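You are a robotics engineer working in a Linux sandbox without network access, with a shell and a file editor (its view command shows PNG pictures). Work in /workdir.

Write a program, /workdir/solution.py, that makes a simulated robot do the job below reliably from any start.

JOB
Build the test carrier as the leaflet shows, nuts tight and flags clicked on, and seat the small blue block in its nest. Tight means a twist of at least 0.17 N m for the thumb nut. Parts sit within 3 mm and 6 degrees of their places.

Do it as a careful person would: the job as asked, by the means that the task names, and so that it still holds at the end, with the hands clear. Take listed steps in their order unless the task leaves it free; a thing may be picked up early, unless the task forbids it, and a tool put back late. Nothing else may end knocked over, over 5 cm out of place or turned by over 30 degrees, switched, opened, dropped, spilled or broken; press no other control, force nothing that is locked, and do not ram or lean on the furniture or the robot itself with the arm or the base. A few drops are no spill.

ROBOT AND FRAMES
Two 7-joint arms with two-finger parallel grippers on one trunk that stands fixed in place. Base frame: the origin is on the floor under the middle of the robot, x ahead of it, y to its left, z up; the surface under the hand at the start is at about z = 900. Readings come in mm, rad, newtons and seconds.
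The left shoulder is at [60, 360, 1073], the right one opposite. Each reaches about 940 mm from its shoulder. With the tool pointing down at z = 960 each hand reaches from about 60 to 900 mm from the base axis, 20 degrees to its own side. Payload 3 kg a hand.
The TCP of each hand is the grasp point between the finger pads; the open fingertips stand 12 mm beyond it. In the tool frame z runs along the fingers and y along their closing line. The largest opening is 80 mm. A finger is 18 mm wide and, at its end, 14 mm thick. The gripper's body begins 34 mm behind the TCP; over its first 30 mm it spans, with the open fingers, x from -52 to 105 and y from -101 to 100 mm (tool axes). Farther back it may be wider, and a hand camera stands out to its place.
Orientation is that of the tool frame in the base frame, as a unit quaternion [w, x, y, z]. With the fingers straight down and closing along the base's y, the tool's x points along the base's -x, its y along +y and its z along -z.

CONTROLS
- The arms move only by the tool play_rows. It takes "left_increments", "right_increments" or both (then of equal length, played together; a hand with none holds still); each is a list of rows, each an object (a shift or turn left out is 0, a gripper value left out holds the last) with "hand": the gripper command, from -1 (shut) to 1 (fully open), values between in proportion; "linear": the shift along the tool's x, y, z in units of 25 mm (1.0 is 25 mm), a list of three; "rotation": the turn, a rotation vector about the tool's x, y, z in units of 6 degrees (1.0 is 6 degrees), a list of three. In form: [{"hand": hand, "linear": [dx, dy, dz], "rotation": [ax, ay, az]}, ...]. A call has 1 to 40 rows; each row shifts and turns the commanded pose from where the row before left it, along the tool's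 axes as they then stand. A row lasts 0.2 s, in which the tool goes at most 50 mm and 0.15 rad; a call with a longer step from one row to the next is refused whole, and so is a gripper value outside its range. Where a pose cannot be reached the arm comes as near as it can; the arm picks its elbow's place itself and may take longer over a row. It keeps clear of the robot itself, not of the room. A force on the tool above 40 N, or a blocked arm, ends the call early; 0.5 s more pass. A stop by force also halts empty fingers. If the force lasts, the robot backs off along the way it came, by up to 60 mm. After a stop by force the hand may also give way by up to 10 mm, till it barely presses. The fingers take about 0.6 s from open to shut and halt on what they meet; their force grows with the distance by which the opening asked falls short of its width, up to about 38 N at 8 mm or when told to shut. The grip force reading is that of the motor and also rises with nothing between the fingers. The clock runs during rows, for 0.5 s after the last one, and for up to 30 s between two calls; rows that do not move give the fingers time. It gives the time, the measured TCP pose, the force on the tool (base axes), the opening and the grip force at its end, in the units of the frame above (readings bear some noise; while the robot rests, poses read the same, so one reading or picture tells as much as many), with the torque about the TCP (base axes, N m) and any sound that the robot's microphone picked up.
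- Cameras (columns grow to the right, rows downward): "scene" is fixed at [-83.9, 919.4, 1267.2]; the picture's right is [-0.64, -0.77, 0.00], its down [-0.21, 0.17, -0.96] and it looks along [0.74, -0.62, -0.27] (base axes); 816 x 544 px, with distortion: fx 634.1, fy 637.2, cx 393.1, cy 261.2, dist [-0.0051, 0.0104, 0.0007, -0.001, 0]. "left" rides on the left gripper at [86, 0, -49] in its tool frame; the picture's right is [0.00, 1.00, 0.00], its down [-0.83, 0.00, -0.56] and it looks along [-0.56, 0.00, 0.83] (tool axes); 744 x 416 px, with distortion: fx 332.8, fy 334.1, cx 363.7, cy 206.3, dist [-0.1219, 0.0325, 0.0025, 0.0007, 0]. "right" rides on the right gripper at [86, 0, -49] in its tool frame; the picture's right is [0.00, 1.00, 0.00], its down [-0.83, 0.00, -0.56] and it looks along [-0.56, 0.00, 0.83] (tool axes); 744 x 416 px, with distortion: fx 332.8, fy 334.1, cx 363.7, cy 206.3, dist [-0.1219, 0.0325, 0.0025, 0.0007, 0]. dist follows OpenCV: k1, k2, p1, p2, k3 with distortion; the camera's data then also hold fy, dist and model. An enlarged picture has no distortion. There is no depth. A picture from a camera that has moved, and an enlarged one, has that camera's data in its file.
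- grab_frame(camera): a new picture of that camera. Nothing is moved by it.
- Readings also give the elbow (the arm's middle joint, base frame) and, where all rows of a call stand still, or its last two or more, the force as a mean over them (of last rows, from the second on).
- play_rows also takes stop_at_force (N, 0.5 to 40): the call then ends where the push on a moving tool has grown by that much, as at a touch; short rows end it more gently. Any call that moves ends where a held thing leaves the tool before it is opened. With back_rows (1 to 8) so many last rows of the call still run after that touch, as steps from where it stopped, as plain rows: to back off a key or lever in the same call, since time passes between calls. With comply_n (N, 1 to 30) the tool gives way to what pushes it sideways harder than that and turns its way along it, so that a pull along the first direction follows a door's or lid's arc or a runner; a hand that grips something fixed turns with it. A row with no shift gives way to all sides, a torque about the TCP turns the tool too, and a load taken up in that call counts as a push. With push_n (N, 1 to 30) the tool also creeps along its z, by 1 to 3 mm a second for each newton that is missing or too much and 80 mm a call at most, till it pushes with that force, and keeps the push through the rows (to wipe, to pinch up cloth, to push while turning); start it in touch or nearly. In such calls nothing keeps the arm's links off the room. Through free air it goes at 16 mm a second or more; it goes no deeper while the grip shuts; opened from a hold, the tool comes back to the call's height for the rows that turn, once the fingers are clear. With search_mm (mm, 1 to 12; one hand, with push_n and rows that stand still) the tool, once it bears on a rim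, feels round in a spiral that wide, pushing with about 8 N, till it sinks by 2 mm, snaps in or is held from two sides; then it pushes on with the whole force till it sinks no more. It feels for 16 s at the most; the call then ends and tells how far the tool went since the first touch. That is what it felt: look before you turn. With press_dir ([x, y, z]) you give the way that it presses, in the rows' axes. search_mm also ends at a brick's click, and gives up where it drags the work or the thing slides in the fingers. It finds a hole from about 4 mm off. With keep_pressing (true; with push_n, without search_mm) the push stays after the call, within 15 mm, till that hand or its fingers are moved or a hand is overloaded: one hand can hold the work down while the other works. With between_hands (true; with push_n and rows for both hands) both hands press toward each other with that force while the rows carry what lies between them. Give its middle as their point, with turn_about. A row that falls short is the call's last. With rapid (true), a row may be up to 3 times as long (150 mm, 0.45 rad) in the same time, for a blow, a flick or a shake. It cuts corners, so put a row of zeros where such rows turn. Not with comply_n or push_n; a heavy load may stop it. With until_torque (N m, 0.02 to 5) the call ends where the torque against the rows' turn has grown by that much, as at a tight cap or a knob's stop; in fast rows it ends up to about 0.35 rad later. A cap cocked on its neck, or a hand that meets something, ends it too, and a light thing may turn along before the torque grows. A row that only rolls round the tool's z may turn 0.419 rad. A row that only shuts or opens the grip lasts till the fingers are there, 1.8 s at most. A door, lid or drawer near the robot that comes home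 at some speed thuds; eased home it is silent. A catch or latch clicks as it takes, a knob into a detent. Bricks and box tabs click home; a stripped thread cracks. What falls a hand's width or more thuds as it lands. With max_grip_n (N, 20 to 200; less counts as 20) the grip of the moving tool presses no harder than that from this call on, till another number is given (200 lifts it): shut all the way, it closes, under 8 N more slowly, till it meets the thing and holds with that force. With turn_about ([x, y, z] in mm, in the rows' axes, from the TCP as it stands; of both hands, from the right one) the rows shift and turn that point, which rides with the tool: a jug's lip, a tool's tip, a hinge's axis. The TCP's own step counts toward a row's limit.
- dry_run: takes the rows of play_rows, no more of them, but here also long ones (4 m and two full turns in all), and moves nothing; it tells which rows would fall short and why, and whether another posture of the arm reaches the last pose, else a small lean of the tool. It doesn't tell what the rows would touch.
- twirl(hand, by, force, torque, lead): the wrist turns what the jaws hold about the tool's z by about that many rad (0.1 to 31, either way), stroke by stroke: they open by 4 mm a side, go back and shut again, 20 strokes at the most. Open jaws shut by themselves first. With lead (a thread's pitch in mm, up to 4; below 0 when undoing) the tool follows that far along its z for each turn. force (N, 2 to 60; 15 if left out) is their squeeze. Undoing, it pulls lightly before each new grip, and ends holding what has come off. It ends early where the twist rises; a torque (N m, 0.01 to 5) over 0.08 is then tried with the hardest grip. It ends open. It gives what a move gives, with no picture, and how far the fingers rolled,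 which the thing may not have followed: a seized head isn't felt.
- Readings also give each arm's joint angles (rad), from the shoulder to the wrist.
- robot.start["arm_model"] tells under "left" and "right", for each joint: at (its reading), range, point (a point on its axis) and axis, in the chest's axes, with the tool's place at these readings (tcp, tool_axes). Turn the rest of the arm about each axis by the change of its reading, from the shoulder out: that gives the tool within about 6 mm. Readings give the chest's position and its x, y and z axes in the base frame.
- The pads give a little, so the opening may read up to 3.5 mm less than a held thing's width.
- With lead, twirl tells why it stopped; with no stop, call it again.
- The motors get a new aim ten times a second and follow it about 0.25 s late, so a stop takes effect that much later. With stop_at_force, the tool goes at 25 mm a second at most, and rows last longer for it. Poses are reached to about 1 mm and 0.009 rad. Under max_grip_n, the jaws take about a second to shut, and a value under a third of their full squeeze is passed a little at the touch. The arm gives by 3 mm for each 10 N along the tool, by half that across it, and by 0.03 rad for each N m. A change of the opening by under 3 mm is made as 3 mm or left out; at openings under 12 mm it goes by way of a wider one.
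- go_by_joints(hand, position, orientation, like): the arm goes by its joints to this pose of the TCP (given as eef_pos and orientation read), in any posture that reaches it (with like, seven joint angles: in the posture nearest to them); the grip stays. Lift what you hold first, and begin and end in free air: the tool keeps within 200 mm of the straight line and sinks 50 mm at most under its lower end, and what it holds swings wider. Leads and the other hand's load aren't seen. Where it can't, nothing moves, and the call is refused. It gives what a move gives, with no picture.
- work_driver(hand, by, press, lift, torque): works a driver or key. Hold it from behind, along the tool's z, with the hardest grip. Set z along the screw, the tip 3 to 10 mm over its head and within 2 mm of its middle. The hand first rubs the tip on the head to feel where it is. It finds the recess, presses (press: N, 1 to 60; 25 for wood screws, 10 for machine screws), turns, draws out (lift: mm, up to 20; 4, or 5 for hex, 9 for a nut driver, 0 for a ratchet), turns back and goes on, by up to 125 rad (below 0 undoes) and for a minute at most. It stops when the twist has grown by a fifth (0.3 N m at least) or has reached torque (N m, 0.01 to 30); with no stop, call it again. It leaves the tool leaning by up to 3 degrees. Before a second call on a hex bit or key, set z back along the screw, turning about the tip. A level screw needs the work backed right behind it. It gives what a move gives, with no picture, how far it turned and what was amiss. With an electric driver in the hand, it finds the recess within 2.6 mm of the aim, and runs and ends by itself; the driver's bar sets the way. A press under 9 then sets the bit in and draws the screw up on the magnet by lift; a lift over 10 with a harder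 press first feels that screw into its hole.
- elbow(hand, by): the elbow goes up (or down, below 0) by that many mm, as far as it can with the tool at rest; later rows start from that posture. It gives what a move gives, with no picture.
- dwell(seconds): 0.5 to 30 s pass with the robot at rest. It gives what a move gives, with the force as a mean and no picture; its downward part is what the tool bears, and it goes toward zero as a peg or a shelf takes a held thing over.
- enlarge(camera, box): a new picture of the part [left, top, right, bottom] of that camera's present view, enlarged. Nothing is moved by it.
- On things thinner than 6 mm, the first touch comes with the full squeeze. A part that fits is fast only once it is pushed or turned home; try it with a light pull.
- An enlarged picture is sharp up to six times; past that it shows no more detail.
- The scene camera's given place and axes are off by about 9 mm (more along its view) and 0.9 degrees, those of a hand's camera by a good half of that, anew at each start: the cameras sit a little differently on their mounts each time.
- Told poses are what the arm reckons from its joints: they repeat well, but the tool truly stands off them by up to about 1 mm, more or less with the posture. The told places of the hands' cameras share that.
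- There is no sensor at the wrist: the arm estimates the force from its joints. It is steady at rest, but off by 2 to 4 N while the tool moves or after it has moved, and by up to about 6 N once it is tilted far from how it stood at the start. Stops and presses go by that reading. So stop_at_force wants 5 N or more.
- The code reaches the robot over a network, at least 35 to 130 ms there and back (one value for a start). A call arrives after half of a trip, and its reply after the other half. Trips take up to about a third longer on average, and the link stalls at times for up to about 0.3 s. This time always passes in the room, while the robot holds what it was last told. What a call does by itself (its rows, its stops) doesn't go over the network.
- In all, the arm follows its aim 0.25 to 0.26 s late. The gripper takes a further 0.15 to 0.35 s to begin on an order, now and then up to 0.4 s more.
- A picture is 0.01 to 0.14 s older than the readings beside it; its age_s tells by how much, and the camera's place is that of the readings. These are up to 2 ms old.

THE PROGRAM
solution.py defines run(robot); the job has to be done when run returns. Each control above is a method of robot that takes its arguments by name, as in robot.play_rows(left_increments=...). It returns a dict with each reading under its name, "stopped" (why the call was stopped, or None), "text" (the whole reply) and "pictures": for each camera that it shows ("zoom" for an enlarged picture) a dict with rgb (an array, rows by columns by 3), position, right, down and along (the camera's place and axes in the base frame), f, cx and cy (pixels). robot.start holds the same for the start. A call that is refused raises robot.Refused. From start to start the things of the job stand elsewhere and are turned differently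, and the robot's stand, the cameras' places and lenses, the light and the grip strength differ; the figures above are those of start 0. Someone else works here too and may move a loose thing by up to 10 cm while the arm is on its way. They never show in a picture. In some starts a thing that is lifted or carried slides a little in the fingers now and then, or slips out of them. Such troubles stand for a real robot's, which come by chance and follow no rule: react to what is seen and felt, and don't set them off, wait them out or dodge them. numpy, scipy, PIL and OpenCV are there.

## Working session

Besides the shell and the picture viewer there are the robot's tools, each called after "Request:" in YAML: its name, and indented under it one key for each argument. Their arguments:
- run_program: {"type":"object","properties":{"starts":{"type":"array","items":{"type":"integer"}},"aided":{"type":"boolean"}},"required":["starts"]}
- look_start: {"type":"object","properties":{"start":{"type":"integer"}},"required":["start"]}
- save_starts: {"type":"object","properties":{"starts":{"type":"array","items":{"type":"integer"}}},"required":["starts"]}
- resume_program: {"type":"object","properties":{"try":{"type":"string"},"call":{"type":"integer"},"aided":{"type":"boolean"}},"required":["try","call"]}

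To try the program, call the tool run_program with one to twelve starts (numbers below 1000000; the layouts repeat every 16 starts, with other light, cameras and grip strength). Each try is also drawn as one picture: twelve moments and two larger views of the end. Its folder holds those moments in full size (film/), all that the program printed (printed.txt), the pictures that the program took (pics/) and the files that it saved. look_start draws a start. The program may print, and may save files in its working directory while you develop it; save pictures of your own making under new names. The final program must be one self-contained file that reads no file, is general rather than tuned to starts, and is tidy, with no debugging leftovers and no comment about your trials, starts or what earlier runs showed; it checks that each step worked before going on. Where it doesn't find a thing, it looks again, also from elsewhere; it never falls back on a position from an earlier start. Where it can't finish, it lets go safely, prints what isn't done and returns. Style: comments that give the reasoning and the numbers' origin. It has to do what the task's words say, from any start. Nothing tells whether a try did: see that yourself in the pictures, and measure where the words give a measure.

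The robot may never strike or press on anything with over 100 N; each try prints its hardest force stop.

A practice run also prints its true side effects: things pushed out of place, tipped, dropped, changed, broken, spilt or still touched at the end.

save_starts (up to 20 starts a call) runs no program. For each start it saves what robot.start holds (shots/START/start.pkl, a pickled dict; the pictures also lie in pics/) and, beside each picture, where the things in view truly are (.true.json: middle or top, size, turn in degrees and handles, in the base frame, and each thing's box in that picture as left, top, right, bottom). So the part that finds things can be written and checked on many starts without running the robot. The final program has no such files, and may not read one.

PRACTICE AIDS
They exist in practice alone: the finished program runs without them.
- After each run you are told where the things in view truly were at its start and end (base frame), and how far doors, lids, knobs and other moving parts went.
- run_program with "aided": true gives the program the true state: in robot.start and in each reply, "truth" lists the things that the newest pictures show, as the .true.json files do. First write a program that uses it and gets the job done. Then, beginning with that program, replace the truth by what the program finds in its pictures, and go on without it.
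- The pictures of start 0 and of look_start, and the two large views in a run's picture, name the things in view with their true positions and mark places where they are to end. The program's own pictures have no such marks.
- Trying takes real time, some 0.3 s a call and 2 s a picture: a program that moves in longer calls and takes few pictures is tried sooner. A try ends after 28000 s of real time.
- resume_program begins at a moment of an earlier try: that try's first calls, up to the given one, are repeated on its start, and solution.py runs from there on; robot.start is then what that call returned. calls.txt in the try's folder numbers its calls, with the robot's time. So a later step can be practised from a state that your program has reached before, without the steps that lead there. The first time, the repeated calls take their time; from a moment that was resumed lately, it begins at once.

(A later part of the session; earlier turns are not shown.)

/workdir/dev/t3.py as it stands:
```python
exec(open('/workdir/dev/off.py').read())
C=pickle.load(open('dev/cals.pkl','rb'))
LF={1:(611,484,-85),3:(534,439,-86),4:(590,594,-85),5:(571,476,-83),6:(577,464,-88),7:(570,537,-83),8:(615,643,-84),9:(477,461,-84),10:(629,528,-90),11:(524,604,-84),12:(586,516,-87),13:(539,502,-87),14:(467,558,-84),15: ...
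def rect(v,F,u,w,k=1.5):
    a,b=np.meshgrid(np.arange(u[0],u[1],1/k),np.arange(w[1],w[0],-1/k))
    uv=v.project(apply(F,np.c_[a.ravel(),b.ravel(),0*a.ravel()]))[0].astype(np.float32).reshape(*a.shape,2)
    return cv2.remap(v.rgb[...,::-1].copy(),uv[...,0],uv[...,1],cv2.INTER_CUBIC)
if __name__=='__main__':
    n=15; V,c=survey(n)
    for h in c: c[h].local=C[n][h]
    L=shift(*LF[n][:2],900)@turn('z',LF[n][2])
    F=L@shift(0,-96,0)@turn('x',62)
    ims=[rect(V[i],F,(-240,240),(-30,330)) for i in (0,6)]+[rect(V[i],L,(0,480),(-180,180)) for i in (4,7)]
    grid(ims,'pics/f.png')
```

```bash
cd /workdir; cat src/10_base.py src/20_shapes.py
```

```text
"""Builds the leaflet's test carrier on the belt jig and seats the blue block in its nest.

Every thing on the counter is known by its shape alone. The hand cameras survey the counter,
and the shapes are found and fitted in their pictures. For each part the program then plans a
grasp that keeps the hand clear, looks again from close by, lifts the part, measures how it sits
in the fingers and where it has to go, lowers it by feel and checks the result in a new picture.

Lengths are in mm and angles in degrees, unless noted. A pose is a 4 x 4 matrix.
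"""
import functools
import itertools
from typing import NamedTuple

import cv2
import numpy as np
from scipy.ndimage import gaussian_filter1d, maximum_filter
from scipy.spatial.transform import Rotation

COUNTER = 900.0   # height of the work surface


class Trouble(Exception):
    """A step has not worked; the text says what was seen or felt."""


# ------------------------------------------------------------------------------------ geometry

def shift(x=0.0, y=0.0, z=0.0):
    pose = np.eye(4)
    pose[:3, 3] = x, y, z
    return pose


def turn(axis, angle):
    i, j = {'x': (1, 2), 'y': (2, 0), 'z': (0, 1)}[axis]
    pose = np.eye(4)
    pose[i, i] = pose[j, j] = np.cos(np.radians(angle))
    pose[j, i] = np.sin(np.radians(angle))
    pose[i, j] = -pose[j, i]
    return pose


def twist(step):
    """The pose of a small shift (first three entries) and rotation vector (last three, rad)."""
    pose = shift(*step[:3])
    pose[:3, :3] = Rotation.from_rotvec(step[3:]).as_matrix()
    return pose


def inverse(pose):
    back = np.eye(4)
    back[:3, :3] = pose[:3, :3].T
    back[:3, 3] = -pose[:3, 3] @ pose[:3, :3]
    return back


def apply(pose, points):
    return np.asarray(points, float) @ pose[:3, :3].T + pose[:3, 3]


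def unit(vectors):
    return vectors / np.maximum(np.linalg.norm(vectors, axis=-1, keepdims=True), 1e-9)


def heading(vector):
    return np.degrees(np.arctan2(vector[1], vector[0]))


def wrap(angle, period=360):
    return (angle + period / 2) % period - period / 2


def raised(pose, height):
    return shift(z=height) @ pose


def apart(a, b):
    """Distance between two poses as seen from above."""
    return np.linalg.norm(a[:2, 3] - b[:2, 3])


class Solid:
    """A box or a cylinder (about its z), given by the pose of its middle and its half sizes."""

    def __init__(self, pose, half, is_round=False):
        self.pose, self.half, self.is_round = pose, np.array(half, float), is_round
        self.back = inverse(pose)

    def distance(self, points):
        """Distance of each point from the surface, negative inside."""
        local = np.abs(apply(self.back, points))
        if self.is_round:
            local = np.stack([np.hypot(local[:, 0], local[:, 1]), local[:, 2]], 1) - self.half[1:]
        else:
            local = local - self.half
        return np.linalg.norm(np.maximum(local, 0), axis=1) + np.minimum(local.max(1), 0)

    def lowest(self, pose):
        """Height of the lowest corner when the solid's owner is at this pose."""
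        row = (pose @ self.pose)[2]
        return row[3] - np.abs(row[:3]) @ self.half

    def hides(self, points, eye, grow):
        """Which points the solid, grown by so much all round, hides from the eye."""
        start, half = apply(self.back, points), self.half + grow
        ray = apply(self.back, eye) - start + 1e-9
        low, high = (-half - start) / ray, (half - start) / ray
        enter, leave = np.minimum(low, high).max(1), np.maximum(low, high).min(1)
        if self.is_round:
            square = (ray[:, :2] ** 2).sum(1)
            middle = -(ray[:, :2] * start[:, :2]).sum(1) / square
            chord = middle ** 2 - ((start[:, :2] ** 2).sum(1) - half[0] ** 2) / square
            chord = np.sqrt(np.maximum(chord, 0))
            enter, leave = np.maximum(enter, middle - chord), np.minimum(leave, middle + chord)
        return np.maximum(enter, 0) < np.minimum(leave, 1)

    def surface(self, step):
        """Points all over the surface, about a step apart."""
        ticks = [np.linspace(-h, h, int(np.ceil(2 * h / step)) + 1) for h in self.half]
        grid = np.stack(np.meshgrid(*ticks), -1).reshape(-1, 3)
        grid = grid[(np.abs(grid) >= self.half - 1e-6).any(1)]
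        if self.is_round:
            grid[:, :2] = unit(grid[:, :2]) * np.abs(grid[:, :2]).max(1, keepdims=True)
        return apply(self.pose, grid)


def box(x, y, z, frame=np.eye(4)):
    """A box between the given pairs of limits."""
    limits = np.array([x, y, z], float)
    return Solid(frame @ shift(*limits.mean(1)), np.ptp(limits, axis=1) / 2)


def cylinder(radius, z, x=0.0, y=0.0):
    return Solid(shift(x, y, np.mean(z)), (radius, radius, np.ptp(z) / 2), True)


# -------------------------------------------------------------------------------------- shapes
# Sizes were measured in close-up pictures of the parts. A shape's origin is the middle of its
# underside. An edge is a table with a row for each point: place, direction and kind.

STEP, DARK_LINE, FAR_SIDE = range(3)   # FAR_SIDE: a rounded rim, sharp only against what is behind


def line(start, end, count, kind=STEP):
    start, end = np.array(start, float), np.array(end, float)
    along = (np.arange(count)[:, None] + 0.5) / count
    return np.c_[start + along * (end - start), np.tile(unit(end - start), (count, 1)),
                 np.full(count, kind)]


def circle(radius, z, count, x=0.0, y=0.0, kind=STEP):
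    angle = 2 * np.pi * (np.arange(count) + 0.5) / count
    cos, sin, one = np.cos(angle), np.sin(angle), np.ones(count)
    return np.c_[x + radius * cos, y + radius * sin, z * one, -sin, cos, 0 * one, kind * one]


def rectangle(half_x, half_y, z, step):
    corners = [(half_x, half_y, z), (-half_x, half_y, z), (-half_x, -half_y, z), (half_x, -half_y, z)]
    return np.vstack([line(a, b, max(3, round(np.linalg.norm(np.subtract(a, b)) / step)))
                      for a, b in zip(corners, corners[1:] + corners[:1])])


class Shape:
    """solids: what takes up room and hides things. edges: what shows in a picture.
    columns: upright cylinders (radius, z, x, y), whose outline depends on the eye.
    period: the turn about z that brings the shape back onto itself, 0 for a round one."""

    def __init__(self, name, solids, edges, columns=(), period=0, paint=None, clear=False, step=3):
        self.name, self.solids, self.edges = name, solids, np.vstack(edges)
        self.columns, self.period, self.paint, self.clear = columns, period, paint, clear
        self.points = np.vstack([s.surface(step) for s in solids])
        self.radius = np.linalg.norm(self.points[:, :2], axis=1).max()
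        self.height = self.points[:, 2].max()

    def hides(self, points, eye, grow):
        hidden = np.zeros(len(points), bool)
        for solid in () if self.clear else self.solids:
            hidden |= solid.hides(points, eye, grow)
        return hidden

    def seen_from(self, eye):
        """The edge points that an eye at this place (in the shape's frame) can see."""
        edges = [self.edges]
        for radius, z, x, y in self.columns:
            towards = eye[:2] - (x, y)
            spread = np.arccos(min(1.0, radius / np.linalg.norm(towards)))
            for angle in np.arctan2(towards[1], towards[0]) + np.array([spread, -spread]):
                foot = x + radius * np.cos(angle), y + radius * np.sin(angle)
                edges.append(line((*foot, z[0]), (*foot, z[1]), 7))
        edges = np.vstack(edges)
        facing = ((eye - edges[:, :3])[:, :2] * np.c_[edges[:, 4], -edges[:, 3]]).sum(1) > 0
        edges = edges[~(facing & (edges[:, 6] == FAR_SIDE))]
        # Edge points lie in the middle of their chamfers, a little inside the solids.
        ray = unit(eye - edges[:, :3])
        return edges[~self.hides(edges[:, :3] + 1.5 * ray, eye, -0.6)]


SIDES = (1, -1)
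STUD = 40.0        # the jig's studs and the puck's holes and pins lie this far off the middle
BELT = 23.0        # height of the pattern on the jig's belt
DECK = 24.0        # height of the belt's top, on which the carrier is built
STUD_TOP = 71.0
REST = 13.0        # bracket and washers wait on rests of this height

JIG = Shape(
    'jig',
    [box((-75, 75), (-50, 50), (0, DECK))] + [cylinder(3, (DECK, STUD_TOP), s * STUD) for s in SIDES],
    # The belt is a tan field of 13 slats between two side strips, with dark gaps.
    [line((x, -20, BELT), (x, 20, BELT), 5, DARK_LINE) for x in (np.arange(12) - 5.5) * 136 / 13]
    + [line((-62, s * 24.68, BELT), (62, s * 24.68, BELT), 14, DARK_LINE) for s in SIDES]
    + [rectangle(67.5, 34.36, BELT, 6)],
    period=180)

REST_BAR = Shape('bracket rest', [box((-50, 50), (-10, 10), (0, REST))], [rectangle(50, 10, REST, 6)],
                 period=180)

RAIL = Shape('washer rail', [box((-42.5, 42.5), (-8, 8), (0, 4)), box((-42.5, 42.5), (-3.5, 3.5), (4, REST))],
             [rectangle(42.5, 8, 3, 4)], period=180, paint='black')

BRACKET = Shape(
    'bracket', [box((-54, 54), (-14, 14), (0, 5))],
    [rectangle(53.8, 13.8, 4.8, 4)] + [circle(3.6, 5, 12, s * STUD) for s in SIDES], period=180)

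SPACER = Shape(
    'spacer', [cylinder(9, (0, 16))],
    [circle(8.7, 15.7, 28), circle(8.7, 0.3, 28), circle(3.9, 15.7, 12)], [(9, (1, 15), 0, 0)],
    paint='black')

PUCK = Shape(
    'puck',
    [cylinder(50, (0, 8))] + [cylinder(3, (8, 20), 0, s * STUD) for s in SIDES]
    + [box((-27.3, 27.3), (24, 27.3), (8, 24), turn('z', a)) for a in (0, 90, 180, 270)],
    [circle(49.8, 7.8, 56), rectangle(27.3, 27.3, 24, 4), rectangle(24.8, 24.8, 24, 4)]
    + [circle(3.6, 8, 12, s * STUD) for s in SIDES],
    [(3, (9, 19), 0, s * STUD) for s in SIDES], period=180)

WASHER = Shape('washer', [cylinder(9, (0, 3))], [circle(8.8, 2.8, 32), circle(8.8, 0.2, 32), circle(3.7, 2.8, 16)])

NUT = Shape(
    'thumb nut', [cylinder(7.5, (0, 14)), cylinder(12.3, (14, 27))],
    [circle(12, 26.8, 36), circle(12, 14.3, 36), circle(7.2, 0.3, 20), circle(3.8, 26.8, 12)],
    [(12.3, (15, 26), 0, 0), (7.5, (1, 13), 0, 0)], paint='brass')

FLAG = Shape(
    'flag', [cylinder(7.5, (0, 24.4)), cylinder(6.6, (24.4, 25.6))],
    [circle(6.7, 25.2, 28, kind=FAR_SIDE), circle(7.3, 0.2, 28)], [(7.5, (1, 23), 0, 0)], paint='orange')

BLOCK = Shape(
    'block', [box((-22.5, 22.5), (-22.5, 22.5), (0, 45))],
    [rectangle(22.2, 22.2, 44.7, 4), rectangle(22.2, 22.2, 0.3, 6)]
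    + [line((x, y, 2), (x, y, 43), 6) for x in (-22.2, 22.2) for y in (-22.2, 22.2)],
    period=90, paint='blue')

# The bar's things that stand higher than the hand's body does when it grasps a part.
CUP = Shape('cup', [cylinder(41.5, (0, 76))], [circle(40.5, 75, 60)], clear=True, step=5)
MEASURE = Shape('spirit measure', [cylinder(22, (0, 88))], [circle(21.5, 88, 40)])


def leaflet():
    """A board of 420 x 300 that leans back at 62 degrees on a thin foot, printed with a grid."""
    face = shift(y=-94) @ turn('x', 62)
    marks = [line((-200, v, 0), (200, v, 0), 40, DARK_LINE) for v in (8.5, 97.2, 185.5)]
    marks += [line((u, 100, 0), (u, 272, 0), 14, DARK_LINE) for u in (-201, -100.5, 0, 100.5, 201)]
    marks += [line((s * 210, 10, 0), (s * 210, 295, 0), 30) for s in SIDES]
    marks = np.vstack(marks)
    marks[:, :3], marks[:, 3:6] = apply(face, marks[:, :3]), marks[:, 3:6] @ face[:3, :3].T
    foot = [line((s * 210, -85, 2), (s * 210, 95, 2), 30) for s in SIDES]
    solids = [box((-210, 210), (0, 300), (-4, 0), face), box((-210, 210), (-94, 97), (0, 2)),
              box((-128, 128), (0, 90), (0, 150))]
    return Shape('leaflet', solids, [marks] + foot, step=6)


LEAFLET = leaflet()


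@functools.cache
def fingers(opening):
    """The fingers in the tool frame: a pad 18 wide and 14 thick, on a shank that flares outward."""
    solids, edges = [], []
    for s in SIDES:
        face = s * opening / 2
        solids += [box((-8.7, 8.7), (face, face + s * 14), (-5, 12)),
                   box((-10.5, 10.5), (face + s * 8, face + s * 21), (-15, -5)),
                   box((-10.5, 10.5), (face + s * 12, face + s * 27), (-34, -15))]
        # Three borders of the black pad: its rounded tip, its far corner and its seam with the shank.
        # They run so that the pad is on their left as the camera sees them.
        for start, end in (((7.83, 1.5, 11 - s / 10), (7.83, 8, 11 - s / 10)), ((-8.5, 7, -4.94), (-8.5, 1, -4.94)),
                           ((8.45, 9.4, 9), (8.45, 9.4, -4))):
            edges.append(line(*[(x, face + s * y, z) for x, y, z in (start, end)[::s]], 12))
    return Shape('fingers', solids, edges)


class Thing:
    """A shape at a place: in the base frame, or in the frame of the thing that it sits on."""

    def __init__(self, shape, pose, on=None):
        self.shape, self.local, self.on = shape, pose, on

    @property
    def pose(self):
        return self.local if self.on is None else self.on.pose @ self.local

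    def put(self, pose, on=None):
        self.local, self.on = pose if on is None else inverse(on.pose) @ pose, on

    def carriers(self):
        """The thing itself and all that it moves with."""
        return [self] + (self.on.carriers() if self.on else [])

    def points(self):
        return apply(self.pose, self.shape.points)

    def overlaps(self, other):
        """Whether a good part of the thing would be inside the other one."""
        if apart(self.pose, other.pose) > self.shape.radius + other.shape.radius:
            return False
        points = apply(inverse(other.pose), self.points())
        return np.mean(np.min([solid.distance(points) for solid in other.shape.solids], 0) < -1.5) > 0.05
```

```bash
cd /workdir; cat src/30_vision.py
```

```text
# -------------------------------------------------------------------------------------- seeing

def nominal_mount():
    """A hand camera's pose in the tool frame as the robot's description gives it."""
    mount = shift(86, 0, -49)
    mount[:3, :3] = unit(np.array([[0, 1, 0], [-0.83, 0, -0.56], [-0.56, 0, 0.83]])).T
    return mount


class View:
    """An undistorted picture from a hand camera, with the tool's pose when it was taken."""

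    def __init__(self, picture, tool, camera, opening):
        self.tool, self.camera = tool, camera
        self.fingers = Thing(fingers(round(opening, 1)), tool)
        self.lens = np.array([[picture['f'], 0, picture['cx']], [0, picture['f'], picture['cy']], [0, 0, 1]])
        self.image = cv2.GaussianBlur(picture['rgb'].astype(np.float32), (0, 0), 0.8) + 12   # never black

    @property
    def pose(self):
        return self.tool @ self.camera.local

    def project(self, points):
        """Pixels and depths of points of the base frame."""
        local = apply(inverse(self.pose), points) @ self.lens.T
        return local[:, :2] / np.maximum(local[:, 2:], 1e-3), local[:, 2]

    def rays(self, pixels):
        return np.c_[pixels, np.ones(len(pixels))] @ np.linalg.inv(self.lens).T @ self.pose[:3, :3].T

    def hidden(self, points, things, grow):
        hidden = np.zeros(len(points), bool)
        for thing in things:
            back = inverse(thing.pose)
            hidden |= thing.shape.hides(apply(back, points), apply(back, self.pose[:3, 3]), grow)
        return hidden

    def visible_edges(self, thing, others):
        """Places, directions and kinds of those edge points of a thing that this picture shows."""
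        pose = thing.pose
        edges = thing.shape.seen_from(apply(inverse(pose), self.pose[:3, 3]))
        points, along = apply(pose, edges[:, :3]), edges[:, 3:6] @ pose[:3, :3].T
        pixels, depth = self.project(points)
        shown = (depth > 20) & (pixels > 4).all(1) & (pixels < np.array(self.image.shape[1::-1]) - 5).all(1)
        shown &= np.linalg.norm(np.cross(unit(points - self.pose[:3, 3]), along), axis=1) > 0.25
        lifted = points + 2 * unit(self.pose[:3, 3] - points)   # clear of what the thing stands on
        shown &= ~self.hidden(lifted, [t for t in (self.fingers, *others) if t is not thing], 0.7)
        return points[shown], along[shown], edges[shown, 6]

    def sample(self, pixels):
        pixels = pixels.astype(np.float32)
        return cv2.remap(self.image, pixels[..., 0], pixels[..., 1], cv2.INTER_LINEAR,
                         borderMode=cv2.BORDER_REPLICATE)

    def trace(self, points, along, kinds, reach):
        """Looks across each expected edge point, up to reach mm either way, for the real edge.
        Gives the normal of the plane through the eye and that edge, the size of a pixel there,
        and whether there is an edge at all."""
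        pixels, depth = self.project(points)
        ahead = unit(self.project(points + 0.1 * along)[0] - pixels)
        across = np.c_[ahead[:, 1], -ahead[:, 0]]
        size = depth / self.lens[0, 0]
        span = max(2.5, reach / np.median(size))
        offsets = np.arange(-int(span) - 4, int(span) + 4.1, 0.5)
        spots = pixels[:, None] + across[:, None] * offsets[:, None]
        profile = np.mean([self.sample(spots + k * ahead[:, None]) for k in range(-2, 3)], 0)
        profile /= profile.mean((1, 2), keepdims=True)   # contrast counts, not the light's strength
        step = np.linalg.norm(np.gradient(profile, 0.5, axis=1), axis=2) / np.sqrt(3)
        width = max(1.5, 0.8 / np.median(size))
        ridge = gaussian_filter1d(profile.mean(2), width, axis=1, order=2) * 2 * width
        response = np.where((kinds == DARK_LINE)[:, None], ridge, step)
        peaks = (response == maximum_filter(response, (1, 3))) & (np.abs(offsets) <= span)
        # The root lets a faint edge where it is expected win over a bold one farther off.
        best = (np.sqrt(np.maximum(response, 0)) * np.exp(-(offsets / span) ** 2) * peaks).argmax(1)
        best, rows = np.clip(best, 1, len(offsets) - 2), np.arange(len(points))
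        before, peak, after = (response[rows, best + k] for k in (-1, 0, 1))
        found = offsets[best] + 0.25 * (before - after) / np.minimum(before - 2 * peak + after, -1e-9)
        is_edge = peaks[rows, best] & (peak > 0.012)   # about three times the pictures' grain
        return unit(np.cross(self.rays(pixels + found[:, None] * across), along)), size, is_edge


def fit(sightings, freedom, reaches, others=()):
    """Moves things and cameras till the things' edges lie on those in the pictures.

    sightings: pairs of a view and a thing in it. freedom: for each thing or camera that may move,
    how far it may be off along and about its own x, y and z. reaches: how far edges are looked
    for, in one round after another. Gives the share of the edge points that match in the end."""
    loose = list(freedom)
    spread = np.concatenate([np.r_[freedom[t][:3], np.radians(freedom[t][3:])] for t in loose]) + 1e-6
    moved = np.zeros(len(spread))
    for reach in (*reaches, reaches[-1]):
        misses, slopes, sizes, expected = [], [], [], 0
        for view, thing in sightings:
            points, along, kinds = view.visible_edges(thing, others)
            if len(points) < 6:
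                continue
            expected += len(points)
            normals, size, is_edge = view.trace(points, along, kinds, reach)
            points, normals = points[is_edge], normals[is_edge]
            slope = np.zeros((len(points), len(loose), 6))
            for mover, pose, sign in [(t, t.pose, 1) for t in thing.carriers()] + [(view.camera, view.pose, -1)]:
                if mover in freedom:
                    own = normals @ pose[:3, :3]
                    slope[:, loose.index(mover)] = sign * np.c_[own, np.cross(apply(inverse(pose), points), own)]
            misses.append(((points - view.pose[:3, 3]) * normals).sum(1))
            slopes.append(slope.reshape(len(points), len(spread)))
            sizes.append(size[is_edge])
        if expected < 12:
            return 0.0
        miss, slope = np.concatenate(misses), np.vstack(slopes)
        noise = np.hypot(0.15, 0.35 * np.concatenate(sizes))   # the shape's own error and the picture's
        step = np.zeros(len(spread))
        for tolerance in (reach, reach / 2, reach / 4, reach / 8):
            weight = 1 / (1 + ((miss + slope @ step) / np.maximum(1.5 * noise, tolerance)) ** 2) ** 2
            weight /= 4 * noise ** 2   # neighbouring points err alike: about four count as one
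            step = -np.linalg.solve((slope.T * weight) @ slope + np.diag(spread ** -2),
                                    (slope.T * weight) @ miss + moved / spread ** 2)
        moved += step
        for mover, change in zip(loose, step.reshape(-1, 6)):
            mover.local = mover.local @ twist(change)
    return np.sum(np.abs(miss + slope @ step) < 2.5 * noise) / expected


def settle(thing, views, others, reach=4.0):
    """Slides a thing that rests on something level into the place where the views show it."""
    frame = Thing(None, shift(*thing.pose[:3, 3]))
    thing.put(thing.pose, frame)
    freedom = {frame: (reach, reach, 0, 0, 0, 4)}
    match = fit([(view, thing) for view in views], freedom, (reach, reach * 0.6, reach * 0.35), others)
    thing.put(thing.pose)
    return match


def find_fingers(views):
    """Corrects a camera's place on its mount by where it sees the hand's own fingers."""
    view = views[0]
    brightest = cv2.GaussianBlur(np.max([v.image.mean(2) for v in views], 0), (0, 0), 1.5)
    edges = view.fingers.shape.edges
    mount = view.camera.local
    inward = 1.2 * unit(np.cross(edges[:, :3] - mount[:3, 3], edges[:, 3:6]))
    errors = np.stack(np.meshgrid(*[np.arange(-15, 15.1, 1.25)] * 3), -1).reshape(-1, 1, 3)   # 3 sigma of the mount
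    shades = []
    for side in SIDES:
        local = (apply(inverse(mount), edges[:, :3] + side * inward) - errors) @ view.lens.T
        pixels = (local[..., :2] / local[..., 2:]).astype(np.float32)
        shades.append(np.log(cv2.remap(brightest, pixels[..., 0], pixels[..., 1], cv2.INTER_LINEAR,
                                       borderMode=cv2.BORDER_REPLICATE)))
    view.camera.local = mount @ shift(*errors[np.clip(shades[1] - shades[0], -0.5, 0.5).mean(1).argmax(), 0])
    return fit([(v, v.fingers) for v in views], {view.camera: (3, 3, 3, 0.3, 0.3, 0.3)}, (2, 1, 0.6))


class Overhead:
    """Several views laid over one another as seen from straight above. For a chosen height, what
    lies at that height falls on the same spot in all of them, and everything else is smeared."""
    CELL = 2   # mm

    def __init__(self, views, x, y, others):
        self.views, self.others, self.layers = views, others, {}
        self.corner = np.array([x[0], y[0]])
        self.size = int((x[1] - x[0]) / self.CELL), int((y[1] - y[0]) / self.CELL)
        self.cells = np.stack(np.meshgrid(*map(np.arange, self.size)), -1) * self.CELL + self.corner
        self.sources = [self.source(view) for view in views]

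    def source(self, view):
        """The picture's logarithm, balanced to the pale counter, and where it shows the counter."""
        height, width = view.image.shape[:2]
        pixels = np.stack(np.meshgrid(np.arange(2, width, 4), np.arange(2, height, 4)), -1)
        rays, eye = view.rays(pixels.reshape(-1, 2)), view.pose[:3, 3]
        floor = eye + rays * (COUNTER + 10 - eye[2]) / np.minimum(rays[:, 2:], -1e-3)
        free = ~view.hidden(floor, [view.fingers], 3) & ~view.hidden(floor, self.others, 1)
        free = cv2.resize(free.reshape(pixels.shape[:2]).astype(np.float32), (width, height))
        image = np.log(view.image)
        flat = image[::4, ::4].reshape(-1, 3)
        return image - np.median(flat[flat.sum(1) > np.median(flat.sum(1))], 0), free

    def layer(self, z):
        """At height z: the edges (their doubled direction as a complex number, so that light on
        dark counts like dark on light), the mean colour, and how many views show each cell."""
        if z not in self.layers:
            edges, colour, count = 0, 0, 0
            fine = (self.size[0] * self.CELL, self.size[1] * self.CELL)
            first = self.corner - (self.CELL - 1) / 2
            for view, (image, free) in zip(self.views, self.sources):
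                plane = view.lens @ (inverse(view.pose) @ shift(*first, z))[:3, [0, 1, 3]]
                flags = cv2.INTER_LINEAR | cv2.WARP_INVERSE_MAP
                flat = cv2.warpPerspective(image, plane, fine, flags=flags, borderMode=cv2.BORDER_REPLICATE)
                shown = self.coarse(cv2.warpPerspective(free, plane, fine, flags=flags)) > 0.99
                dx, dy = (cv2.Sobel(flat, -1, *order, scale=1 / 8) for order in ((1, 0), (0, 1)))
                xx, yy, xy = (self.coarse(product).mean(2) for product in (dx * dx, dy * dy, dx * dy))
                # A step of 1.5 % per mm counts half: less is grain or a soft shadow.
                edges = edges + shown * (yy - xx - 2j * xy) / (xx + yy + 0.015 ** 2)
                colour = colour + shown[..., None] * self.coarse(flat)
                count = count + shown
            self.layers[z] = edges / np.maximum(count, 1), colour / np.maximum(count, 1)[..., None], count
        return self.layers[z]

    def coarse(self, image):
        return cv2.resize(image, self.size, interpolation=cv2.INTER_AREA)

    def gather(self, image, points, weights):
        """For each cell, the weighted sum of the image at these offsets from it."""
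        reach = int(np.abs(points).max() / self.CELL) + 2
        kernel = np.zeros((2 * reach + 1,) * 2, np.float32)
        column, row = (points / self.CELL + reach).T
        for up, right in itertools.product((0, 1), repeat=2):
            share = np.abs(1 - up - row % 1) * np.abs(1 - right - column % 1)
            np.add.at(kernel, (row.astype(int) + up, column.astype(int) + right), weights * share)
        return cv2.filter2D(image.astype(np.float32), -1, kernel, borderType=cv2.BORDER_CONSTANT)

    def edge_score(self, shape, stance):
        """How well the shape's level edges, as seen from above, match at each cell: up to 1."""
        edges = shape.seen_from(apply(inverse(stance), (0.1, 0.1, 1e5)))
        points, along = apply(stance, edges[:, :3]), edges[:, 3:6] @ stance[:3, :3].T
        level = np.abs(along[:, 2]) < 0.01
        points, doubled = points[level], (along[level, 0] + 1j * along[level, 1]) ** 2
        heights, score = np.round(points[:, 2]), 0
        for z in np.unique(heights):
            field, here = self.layer(z)[0], heights == z
            score = score + self.gather(field.real, points[here, :2], doubled[here].real)
            score = score + self.gather(field.imag, points[here, :2], doubled[here].imag)
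        return score / len(points)

    def paint_score(self, shape, stance):
        """How much more of the shape's colour there is in its place than round about: up to 1."""
        points = apply(stance, shape.points)
        red, green, blue = np.moveaxis(self.layer(np.round(points[:, 2].mean()))[1], -1, 0)
        paint = np.clip(PAINTS[shape.paint](red - green, green - blue, (red + green + blue) / 3), 0, 1)
        inner = points[:, :2] * 0.7
        outer = points[:, :2] + unit(points[:, :2]) * (8 + shape.height / 2)
        outer = outer[shape.solids[0].distance(apply(inverse(stance), np.c_[outer, points[:, 2]])) > 6]
        return self.gather(paint, inner, 1 / len(inner)) - self.gather(paint, outer, 1 / len(outer))

    def candidates(self, shape, stance, yaws=None):
        """Poses of a shape that stands like stance, the likeliest first, each with its score."""
        if yaws is None:   # steps that move the shape's far points by less than two cells
            yaws = np.arange(0, shape.period, min(10, 200 / shape.radius)) if shape.period else [0]
        best, best_yaw = np.full(self.size[::-1], -9.0), np.zeros(self.size[::-1])
        for yaw in yaws:
            turned = turn('z', yaw) @ stance
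            score = self.edge_score(shape, turned)
            if shape.paint:
                score = (score + self.paint_score(shape, turned)) / 2
            best_yaw[score > best] = yaw
            best = np.maximum(best, score)
        rows, columns = np.nonzero((best == maximum_filter(best, 9)) & (best > 0.25))
        order = np.argsort(-best[rows, columns])
        for cell in zip(rows[order], columns[order]):
            yield shift(*self.cells[cell]) @ turn('z', best_yaw[cell]) @ stance, best[cell]

    def find(self, shape, count, known, stances=None, yaws=None, least=1.15):
        """Up to count things of this shape that stand in none of the known things. Each is judged
        by its score and the share of its edges that match; real parts get 1.3 to 1.8 in all."""
        found = []
        for stance in stances or [shift(z=COUNTER)]:
            guesses = ((Thing(shape, pose), score) for pose, score in self.candidates(shape, stance, yaws))
            free = (guess for guess in guesses if not any(guess[0].overlaps(t) for t in known))
            for thing, score in itertools.islice(free, count + 2):
                reach = max(4.0, shape.radius / 30)
                found.append((score + settle(thing, self.views, known, reach), thing))
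        things = []
        for worth, thing in sorted(found, key=lambda entry: -entry[0]):
            if worth >= least and not any(thing.overlaps(t) or apart(thing.pose, t.pose) < 10 for t in things):
                things.append(thing)
        return things[:count]


# How surely a colour is a part's, from the logarithms of red over green, green over blue and the
# brightness, all against the counter's. The limits lie midway between the parts' colours.
PAINTS = {
    'orange': lambda rg, gb, light: np.minimum((rg - 0.25) / 0.15, (gb - 0.2) / 0.2),
    'brass': lambda rg, gb, light: np.minimum((0.4 - rg) / 0.1, (gb - 0.2) / 0.25),
    'blue': lambda rg, gb, light: (-rg - 0.35) / 0.25,
    'black': lambda rg, gb, light: np.minimum((-light - 0.4) / 0.4, (0.45 - np.hypot(rg, gb)) / 0.2),
}
```

```bash
cd /workdir; cat src/40_arm.py src/50_plan.py
```

```text
# ---------------------------------------------------------------------------------------- arms

DOWN = turn('y', 180)   # the tool with its fingers straight down and its camera towards -x
FULL_FRAME = (0, 0, 744, 416)
BETWEEN_FINGERS = (204, 236, 524, 416)

# What stands out from the fingers, in the tool frame, measured in pictures of the hand.
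HAND = [box((-24, 24), (-101, 101), (-100, -34)),   # body
        box((-52, -24), (-16, 16), (-85, -47)),     # plug
        box((73, 111), (-16, 16), (-86, -48)),      # camera
        box((24, 80), (-10, 10), (-100, -68)),      # its stalk
        cylinder(62, (-160, -100))]                 # last link with its guide handle
# The links' lengths follow from the arm model's joint points.
UPPER_ARM, FOREARM, WRIST_ASIDE, WRIST_BEHIND, LINK_RADIUS = 326.6, 392.8, 88.0, 207.0, 55.0
LONGEST_STRETCH = UPPER_ARM + FOREARM - 6   # short of the straight arm, where it moves badly


def gap_to_segment(points, start, end):
    along = np.clip((points - start) @ (end - start) / ((end - start) ** 2).sum(), 0, 1)
    return np.linalg.norm(points - start - along[:, None] * (end - start), axis=1).min(initial=1e3)


class Arm(Thing):
    """One arm with its gripper and camera. As a thing it is the tool frame, which carries parts."""

    def __init__(self, robot, side, readings):
        self.robot, self.side, self.readings, self.on = robot, side, readings, None
        self.camera = Thing(None, nominal_mount())
        model = robot.start['arm_model'][side]
        self.shoulder = np.add(readings['chest position'], model['point'][0])
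        self.outward = np.sign(self.shoulder[1])
        # The last joint turns with the tool's yaw against the arm's own heading.
        limits = np.degrees(model['range'][6]) * np.sign(model['axis'][6][2])
        self.middle_roll, self.most_roll = limits.mean(), np.ptp(limits) / 2 - 14

    @property
    def local(self):
        w, *xyz = self.readings[self.side + '_orientation']
        pose = shift(*self.readings[self.side + '_eef_pos'])
        pose[:3, :3] = Rotation.from_quat([*xyz, w]).as_matrix()
        return pose

    @property
    def opening(self):
        return self.readings[self.side + '_width']

    # Poses are blended as place, roll, tilt and lean, so that the last joint stays in its range.

    def numbers(self, pose):
        yaw, tilt, lean = Rotation.from_matrix((pose @ DOWN)[:3, :3]).as_euler('ZYX', degrees=True)
        return np.r_[pose[:3, 3], wrap(yaw - heading(pose[:3, 3] - self.shoulder) - self.middle_roll), tilt, lean]

    def pose_of(self, numbers):
        yaw = numbers[3] + heading(numbers[:3] - self.shoulder) + self.middle_roll
        return shift(*numbers[:3]) @ turn('z', yaw) @ turn('y', numbers[4]) @ turn('x', numbers[5]) @ DOWN

    def between(self, start, end, step, angle):
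        """The poses after start up to end, at most a step and an angle apart."""
        first = self.numbers(start)
        way = self.numbers(end) - first
        swing = abs(heading(end[:3, 3] - self.shoulder) - heading(start[:3, 3] - self.shoulder) + way[3])
        count = int(max(np.linalg.norm(way[:3]) / step, np.hypot(swing, np.hypot(*way[4:])) / angle)) + 1
        return [self.pose_of(first + way * k / count) for k in range(1, count + 1)]

    def joints(self, tool):
        """Where the last joint and the wrist are for this tool pose."""
        axis = tool[:3, 2]
        last = tool[:3, 3] - WRIST_BEHIND * axis
        back = self.shoulder - last
        return last, last + WRIST_ASIDE * unit(back - (back @ axis) * axis)

    def stretch(self, tool):
        return np.linalg.norm(self.joints(tool)[1] - self.shoulder)

    def reaches(self, tool):
        # More than 260 mm over the middle, the hand would meet the other arm where that one waits.
        return (300 < self.stretch(tool) <= LONGEST_STRETCH and tool[1, 3] * self.outward > -260
                and abs(self.numbers(tool)[3]) <= self.most_roll)

    def room(self, tool, opening, cloud):
        """How much room the fingers, hand and forearm have at this pose among the cloud's points,
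        beyond what the errors of seeing and moving need. The fingers' place is known best and
        they have to work close to things, so their millimetres count threefold."""
        local = apply(inverse(tool), cloud)
        near = local[np.abs(local - (0, 0, -60)).max(1) < 145]
        close = near[np.abs(near).max(1) < opening / 2 + 40]

        def gap(solids, points):
            return min(min(s.distance(points).min(initial=30), s.lowest(tool) - COUNTER) for s in solids)

        last, wrist = self.joints(tool)
        stretch, ahead = self.stretch(tool), unit(wrist - self.shoulder)
        along = (stretch ** 2 + UPPER_ARM ** 2 - FOREARM ** 2) / (2 * stretch)
        aside = np.sqrt(max(0.0, UPPER_ARM ** 2 - along ** 2))
        elbow = self.shoulder + along * ahead + aside * unit((0, 0, 1) - ahead[2] * ahead)   # it keeps up
        high = cloud[cloud[:, 2] > min(wrist[2], last[2]) - LINK_RADIUS - 30]
        links = min(gap_to_segment(high, wrist, end) for end in (last, elbow)) - LINK_RADIUS
        return min(3 * (gap(fingers(round(opening)).solids, close) - 1), gap(HAND, near) - 4, links - 6)

    def call(self, control, **arguments):
        reply = getattr(self.robot, control)(**arguments)
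        self.readings.update(reply)
        return reply

    def play(self, rows, **options):
        """Plays rows, in as many calls as they need, and gives the last reply."""
        for first in range(0, len(rows), 40):
            reply = self.call('play_rows', **{self.side + '_increments': rows[first:first + 40]}, **options)
            if reply['stopped']:
                break
        return reply

    def move(self, *goals, speed=200, opening=None, stop_at=None):
        """Goes straight from goal to goal, at speed mm/s. With stop_at it ends at a push of so
        many newtons; without, it has to get there."""
        poses = [self.pose]
        for goal in goals:
            poses += self.between(poses[-1], goal, speed / 5, 7)
        rows = []
        for before, after in zip(poses, poses[1:]):
            step = inverse(before) @ after
            rows.append({'linear': list(step[:3, 3] / 25),
                         'rotation': list(Rotation.from_matrix(step[:3, :3]).as_rotvec(degrees=True) / 6)})
        if opening is not None:
            rows[0]['hand'] = opening / 40 - 1
        if stop_at:
            return self.play(rows, stop_at_force=stop_at)
        reply = self.play(rows + [{}, {}])   # the arm lags: two still rows let it come to rest
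        miss = np.linalg.norm(self.pose[:3, 3] - goals[-1][:3, 3])
        if reply['stopped'] or miss > 8:
            raise Trouble(f"the {self.side} hand stopped {miss:.0f} mm short ({reply['stopped']})")
        return reply

    def grip(self, opening):
        return self.play([{'hand': opening / 40 - 1}])

    def look(self, part=FULL_FRAME):
        """A picture of this part of the camera's frame; enlarged ones come without distortion."""
        picture = self.robot.enlarge(camera=self.side, box=list(part))['pictures']['zoom']
        return View(picture, self.pose, self.camera, self.opening)


# ------------------------------------------------------------------------------------ planning

CARRY = COUNTER + 105   # a carried part's underside: over the bar's cups and the finished carrier
OVER_ALL = COUNTER + 340   # a hand this high clears the leaflet and the bottles
ALL_ROUND = tuple(range(0, 360, 15))
TILTS = (0, 8, -8, 16, -16, 24, -24, 32, 40, 46)


class Grip(NamedTuple):
    """How a part is held: the pads close on its width at height over its underside, with the
    point that lies depth beyond the TCP, at one of the yaws and offsets along the part's x."""
    width: float
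    height: float
    depth: float
    yaws: tuple = ALL_ROUND
    offsets: tuple = (0,)


# Parts are held by their tops, so that the fingertips stay over the nest's rim and the nuts when
# the part is home. The puck is held by its nest, off the middle so that the fingers miss its pins.
GRIPS = {
    BRACKET: Grip(28, 2.5, 8.5, (0, 180), (0, 10, -10, 20, -20, 28, -28, 36, -36)),
    SPACER: Grip(18, 12, 8),
    PUCK: Grip(54.6, 18.5, 6.5, (0, 180), (-16, 16)),
    WASHER: Grip(18, 1.5, 7.5),
    NUT: Grip(25, 21.5, 6.5),
    FLAG: Grip(15, 20.5, 6.5),
    BLOCK: Grip(45, 38, 5, (0, 90, 180, 270), (0, 12, -12)),
}
GRASP_PLAY, RELEASE_PLAY = 15, 9   # the fingers open this much wider than the part


class Seat(NamedTuple):
    """Where a part goes: a pose on its base. It meets its stud, pin or nest at mouth mm over that
    pose, and from up to slide mm over it, it may be left to slide home."""
    shape: Shape
    base: Thing
    local: np.ndarray
    mouth: float
    slide: float

    @property
    def pose(self):
        return self.base.pose @ self.local


def cloud_of(things):
    return np.vstack([thing.points() for thing in things])


def hover(tool, part):
    """The pose straight over this one from which the part at this pose would be carried."""
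    return raised(tool, CARRY - part[2, 3])


def effort(arm, tool, start):
    """What speaks against a pose: a nearly straight arm feels badly, and a long roll takes time."""
    roll = abs(arm.numbers(tool)[3] - arm.numbers(start)[3])
    return 0.4 * max(0.0, arm.stretch(tool) - 675) + 0.01 * roll


def squeeze(room):
    """What speaks against a pose with so little room; with none it is out of the question."""
    return np.inf if room < 0 else 1.5 * max(0.0, 12 - room)


def cheapest(options, further_cost):
    """Of options (cost, ...), the one whose cost plus further cost is least, with that sum.
    The further cost is dear to work out, so options that cannot win are passed over."""
    best, least = None, np.inf
    for option in sorted(options, key=lambda option: option[0]):
        if option[0] >= least:
            break
        total = option[0] + further_cost(*option[1:])
        if total < least:
            best, least = option[1:], total
    return best, least


def plan_placing(arm, held, seat, cloud, start):
    """For a part that sits in the hand at pose held: by how much to turn it about its seat's axis
    and how far over the seat to let go."""
    options = []
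    for yaw in range(0, 360, seat.shape.period or 15):
        part = seat.pose @ turn('z', yaw)
        tool = part @ inverse(held)
        if arm.reaches(tool) and arm.reaches(hover(tool, part)):
            cost = effort(arm, hover(tool, part), start)
            options += [(cost + 0.5 * slide, yaw, slide, raised(tool, slide))
                        for slide in np.arange(0, seat.slide + 0.1, 3)]
    width = GRIPS[seat.shape].width
    best, cost = cheapest(options, lambda yaw, slide, tool: squeeze(
        min(arm.room(tool, opening, cloud) for opening in (width - 1, width + RELEASE_PLAY))))
    return best and best[:2], cost


def plan_grasp(arms, part, seat, things):
    """The arm and tool pose to grasp a part with, best such that it can go straight to its seat.
    Gives None for the two where there is no way to grasp it."""
    grip = GRIPS[part.shape]
    others = cloud_of(t for t in things if t is not part)
    everything = np.vstack([others, part.points()])
    options = []
    for arm, yaw, offset, tilt in itertools.product(arms, grip.yaws, grip.offsets, TILTS):
        tool = (part.pose @ turn('z', yaw) @ shift(offset, 0, grip.height) @ turn('y', tilt) @ DOWN
                @ shift(z=-grip.depth))
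        # A thin part that lies on the counter itself is taken with the very tips.
        tool = raised(tool, max(0.0, COUNTER + 1.01 - fingers(0).solids[0].lowest(tool)))
        above = hover(tool, part.pose)
        if arm.reaches(tool) and arm.reaches(above):
            cost = 0.5 * abs(tilt) + 0.25 * abs(offset - grip.offsets[0]) + effort(arm, above, arm.pose)
            options.append((cost + 4 * (arm is not arms[0]), arm, tool, (arm, offset, tilt, yaw * bool(part.shape.period))))
    onward = {}

    def further_cost(arm, tool, kind):
        cost = squeeze(min(arm.room(tool, grip.width + GRASP_PLAY, everything), arm.room(tool, grip.width, others)))
        if seat and cost < np.inf:
            if kind not in onward:
                onward[kind] = plan_placing(arm, inverse(tool) @ part.pose, seat, others, tool)[1]
            cost += min(onward[kind], 45)   # the price of setting the part down and grasping it anew
        return cost

    best = cheapest(options, further_cost)[0]
    return best[:2] if best else (None, None)


def plan_route(arm, goal, things):
    """Poses that lead to the goal clear of the leaflet: straight if that will do, else by a point
    nearer the robot, where the hand does its turning."""
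    cloud = cloud_of(t for t in things if t.on is not arm)
    loads = [t for t in things if t.on is arm]
    start, opening = arm.pose, 80

    def room(tool):
        gaps = [s.distance(apply(inverse(tool @ t.local), cloud)).min() for t in loads for s in t.shape.solids[:1]]
        return min([arm.room(tool, opening, cloud)] + gaps)

    needed = min(10.0, room(start), room(goal)) - 1
    first, last = arm.numbers(start), arm.numbers(goal)
    routes = [[goal]]
    for z, x, y in itertools.product((min(first[2], last[2]), OVER_ALL), (550, 400, 300), (0, 150, 300)):
        place = (x, y * arm.outward, z)
        routes.append([arm.pose_of(np.r_[place, ends[3:]]) for ends in (first, last)] + [goal])
    routes.sort(key=lambda route: sum(np.linalg.norm((b - a)[:3, 3]) for a, b in zip([start] + route, route)))
    for route in routes:
        poses = [pose for a, b in zip([start] + route, route) for pose in arm.between(a, b, 20, 10)]
        if all(arm.stretch(pose) < LONGEST_STRETCH + 3 and room(pose) >= needed for pose in poses):
            return route
    raise Trouble(f'the {arm.side} hand has no clear way to {goal[:3, 3].round()}')


def plan_look(arm, point, height, things, avoid=()):
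    """A tool pose at this height from which the camera looks at the point, as steeply as may be
    and not from the side of any of the poses to avoid; None if there is none."""
    options = []
    for yaw, tilt in itertools.product(ALL_ROUND, (20, 10, 0, -10, -20)):
        tool = shift(z=height) @ turn('z', yaw) @ turn('y', tilt) @ DOWN
        eye = tool @ arm.camera.local
        spot = eye[:3, 3] + eye[:3, 2] * (point[2] - eye[2, 3]) / eye[2, 2]
        tool = shift(*(point - spot)) @ tool
        if arm.reaches(tool) and all(tool[:3, 1] @ other[:3, 1] < 0.5 for other in avoid):
            options.append((0.2 * (20 - tilt) + effort(arm, tool, arm.pose), tool))
    cloud = cloud_of(things)
    best = cheapest(options, lambda tool: squeeze(arm.room(tool, 80, cloud) - 15))[0]
    return best and best[0]
```

```bash
cd /workdir; cat dev/off.py dev/t8.py dev/t6.py
```

```text
import sys,glob,pickle,json,time,os
import numpy as np, cv2
np.set_printoptions(precision=2,suppress=True,linewidth=200)
for f in sorted(glob.glob('/workdir/src/*.py')): exec(compile(open(f).read(),f,'exec'))
def qpose(p,q):
    T=shift(*p); T[:3,:3]=Rotation.from_quat([*q[1:],q[0]]).as_matrix(); return T
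def pinhole(p):
    if 'dist' not in p: return p
    K=np.array([[p['f'],0,p['cx']],[0,p['fy'],p['cy']],[0,0,1]]); N=K.copy(); N[1,1]=p['f']
    return dict(rgb=cv2.undistort(p['rgb'],K,np.array(p['dist']),None,N),f=p['f'],cx=p['cx'],cy=p['cy'])
def mkview(s,cams):
    h=s['hand']; r=s['read']; p=pinhole(s['pic'])
    v=View(p,qpose(r[h+'_eef_pos'],r[h+'_orientation']),cams[h],r[h+'_width']); v.rgb=p['rgb']; v.tag=s['tag']; v.hand=h
    return v
def cams(): return {h:Thing(None,nominal_mount()) for h in ('left','right')}
def load(path,c=None):
    c=c or cams(); return [mkview(s,c) for s in pickle.load(open(path,'rb'))],c
def survey(n): return load(glob.glob(f'/workdir/runs/01[12]_start{n}/shots.pkl')[0])
def cal0():
    x=np.load('/workdir/dev/cal0_tool.npy'); a=np.arctan2(.5615,.8275)
    A0=np.array([[0,1,0],[-np.cos(a),0,-np.sin(a)],[-np.sin(a),0,np.cos(a)]])
    T=shift(*(np.array([85.6,0,-48.5])+x[4:7])); T[:3,:3]=(Rotation.from_rotvec(x[7:10]).as_matrix()@A0).T; return T
SH={'belt jig':'JIG','belt bracket':'BRACKET','carrier puck':'PUCK','spacer':'SPACER','washer':'WASHER','small block':'BLOCK','thumb nut':'NUT','sensor flag':'FLAG'}
def truth(n):
    T={}
    for c in ('scene','left','right'):
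        for t in json.load(open(f'/workdir/shots/{n%16}/pics/000_{c}.true.json'))['things']: T[(t['name'],tuple(t['centre']))]=t
    out=[]
    for t in T.values():
        if t['name'] in SH:
            s=globals()[SH[t['name']]]; out.append(Thing(s,shift(*t['centre'][:2],COUNTER+(REST if s in(BRACKET,WASHER) else 0))@turn('z',t['yaw'])))
    return out
def draw(v,things,others=(),z=1,gamma=0.7,crop=None):
    im=(255*(v.rgb[...,::-1]/255.)**gamma).astype(np.uint8)
    im=cv2.resize(im,None,fx=z,fy=z,interpolation=cv2.INTER_CUBIC)
    for t in things:
        P=v.visible_edges(t,others)[0] if t is not v.fingers else apply(t.pose,t.shape.edges[:,:3])
        if len(P):
            for u in v.project(P)[0]: cv2.circle(im,(int((u[0]+.5)*z*16-8),int((u[1]+.5)*z*16-8)),16,(0,255,0),-1,cv2.LINE_AA,4)
    return im
def desc(T):
    return np.r_[T[:3,3],Rotation.from_matrix(T[:3,:3]).as_euler('ZYX',degrees=True)]
def delta(T): return np.r_[T[:3,3],np.degrees(Rotation.from_matrix(T[:3,:3]).as_rotvec())]
def grid(ims,out,cols=2):
    h=max(i.shape[0] for i in ims); w=max(i.shape[1] for i in ims)
    M=np.zeros(((len(ims)+cols-1)//cols*h,cols*w,3),np.uint8)
    for k,i in enumerate(ims): M[k//cols*h:k//cols*h+i.shape[0],k%cols*w:k%cols*w+i.shape[1]]=i
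    cv2.imwrite(out,M)
exec(open('/workdir/dev/t6.py').read().split("if __name__=='__main__':\n  st")[0])
class R:
    def __init__(s,n): s.start=pickle.load(open(f'shots/{n}/start.pkl','rb'))
def seats(jig,puck):
    S=[Seat(BRACKET,jig,shift(z=DECK),STUD_TOP-DECK,27)]
    S+=[Seat(SPACER,jig,shift(s*STUD,0,DECK+5),STUD_TOP-DECK-5,24) for s in SIDES]
    S+=[Seat(PUCK,jig,shift(z=DECK+21),STUD_TOP-DECK-21,12)]
    S+=[Seat(WASHER,jig,shift(s*STUD,0,DECK+29),STUD_TOP-DECK-29,9) for s in SIDES]
    S+=[Seat(NUT,jig,shift(s*STUD,0,DECK+38.5),8.5,0) for s in SIDES]
    S+=[Seat(FLAG,puck,shift(0,s*STUD,8),12,0) for s in SIDES]
    return S+[Seat(BLOCK,puck,shift(z=8),16,3)]
for n in map(int,sys.argv[1:]) if sys.argv[1:] else range(16):
    T=world(n); r=R(n); rd=dict(r.start); arms=[Arm(r,h,rd) for h in ('left','right')]
    jig=[t for t in T if t.shape is JIG][0]; puck=[t for t in T if t.shape is PUCK][0]; out=[]; t0=time.time()
    for seat in seats(jig,puck):
        part=[t for t in T if t.shape is seat.shape and t.on is None][0]
        arm,tool=plan_grasp(arms,part,seat,T)
        others=cloud_of(t for t in T if t is not part)
        if arm is None: out.append(part.shape.name+':NONE')
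        else:
            held=inverse(tool)@part.pose; pl,c=plan_placing(arm,held,seat,others,tool); g=GRIPS[part.shape]
            off=(inverse(part.pose)@tool@shift(z=g.depth))[:2,3]; rm=arm.room(tool,g.width+GRASP_PLAY,cloud_of(T))
            tl=arm.numbers(tool)[4]
            out.append('%s %s'%(part.shape.name.split()[-1][:3],arm.side[0].upper())+(' t%.0f'%tl if abs(tl)>1 else '')+(' o%.0f'%np.linalg.norm(off) if np.linalg.norm(off)>1 and part is not puck else '')+(' r%.0f'%rm if rm<8 else '')+(' s%.0f'%arm.stretch(hover(tool,part.pose)) if arm.stretch(hover(tool,part.pose))>695 else '')+(' RELAY' if c>45 else (' d%.0f'%pl[1] if pl[1] and part.shape is not WASHER else '')+(' c%.0f'%c if c>12 else '')))
        part.put(seat.pose@shift(z=-6*(seat.shape is NUT)),seat.base)
    print(n,'%.0fs'%(time.time()-t0),' | '.join(out))
exec(open('/workdir/dev/t3.py').read().split("if __name__")[0])
CUP1={0:(800,370),1:(800,220),2:(700,220),3:(700,170),4:(750,320),5:(750,220),6:(750,220),7:(750,270),8:(800,370),9:(650,170),10:(800,270),11:(700,320),12:(750,220),13:(700,220),14:(650,320),15:(800,170)}
LF.update({0:(630,653,-86.5),2:(540,501,-85.5)})
def world(n):
    T=truth(n); x,y=CUP1[n]
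    T+=[Thing(CUP,shift(x,y,900)),Thing(CUP,shift(x+10,y-120,900)),Thing(MEASURE,shift(x+10,y+110,900))]
    w=[t.pose for t in T if t.shape is WASHER]
    T.append(Thing(RAIL,shift(*(w[0][:2,3]+w[1][:2,3])/2,900)@turn('z',heading(w[0][:2,3]-w[1][:2,3]))))
    T.append(Thing(REST_BAR,[t.pose for t in T if t.shape is BRACKET][0]@shift(z=-13)))
    T.append(Thing(LEAFLET,shift(*LF[n][:2],900)@turn('z',LF[n][2])))
    return T
if __name__=='__main__':
  st={}
  for n in range(16):
    V,c=survey(n); V=V[:8]; T=world(n)
    for h in c: c[h].local=C[n][h]
    t0=time.time()
    O=Overhead(V,(300,1050),(-450,550),[T[-1]])
    for s in (JIG,CUP,MEASURE,RAIL,BRACKET,PUCK,BLOCK,NUT,FLAG,SPACER,WASHER):
        tr=[t for t in T if t.shape is s]; good=[];bad=[]
        for P,sc in O.candidates(s,shift(z=tr[0].pose[2,3]),len(tr)+4):
            t=Thing(s,P); q=fit([(v,t) for v in V],{t:(4,4,0,0,0,4 if s.period else 0)},(4,2.5,1.5),[T[-1]]) or 0
            d=min(apart(t.pose,u.pose) for u in tr)
            if d<5: good.append((sc,q,d,n))
            elif d>s.radius: bad.append((sc,q,n,min(T,key=lambda u:apart(t.pose,u.pose)).shape.name if min(apart(t.pose,u.pose) for u in T)<45 else str(desc(t.pose)[:2].round())))
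        if len(good)<len(tr): print('MISSED',n,s.name)
        g,b=st.setdefault(s.name,([],[])); g+=good; b+=bad
    print(n,round(time.time()-t0,1),end='; ')
  print()
  for k,(g,b) in st.items():
    g=np.array(g); print(k,'score %.2f..%.2f match %.2f..%.2f sum min %.2f (start %d) err max %.1f'%(g[:,0].min(),g[:,0].max(),g[:,1].min(),g[:,1].max(),g[:,:2].sum(1).min(),g[g[:,:2].sum(1).argmin(),3],g[:,2].max()))
    print('    ',[('%.2f %.2f'%x[:2],*x[2:]) for x in sorted(b,key=lambda x:-x[0]-x[1])[:4]])
```

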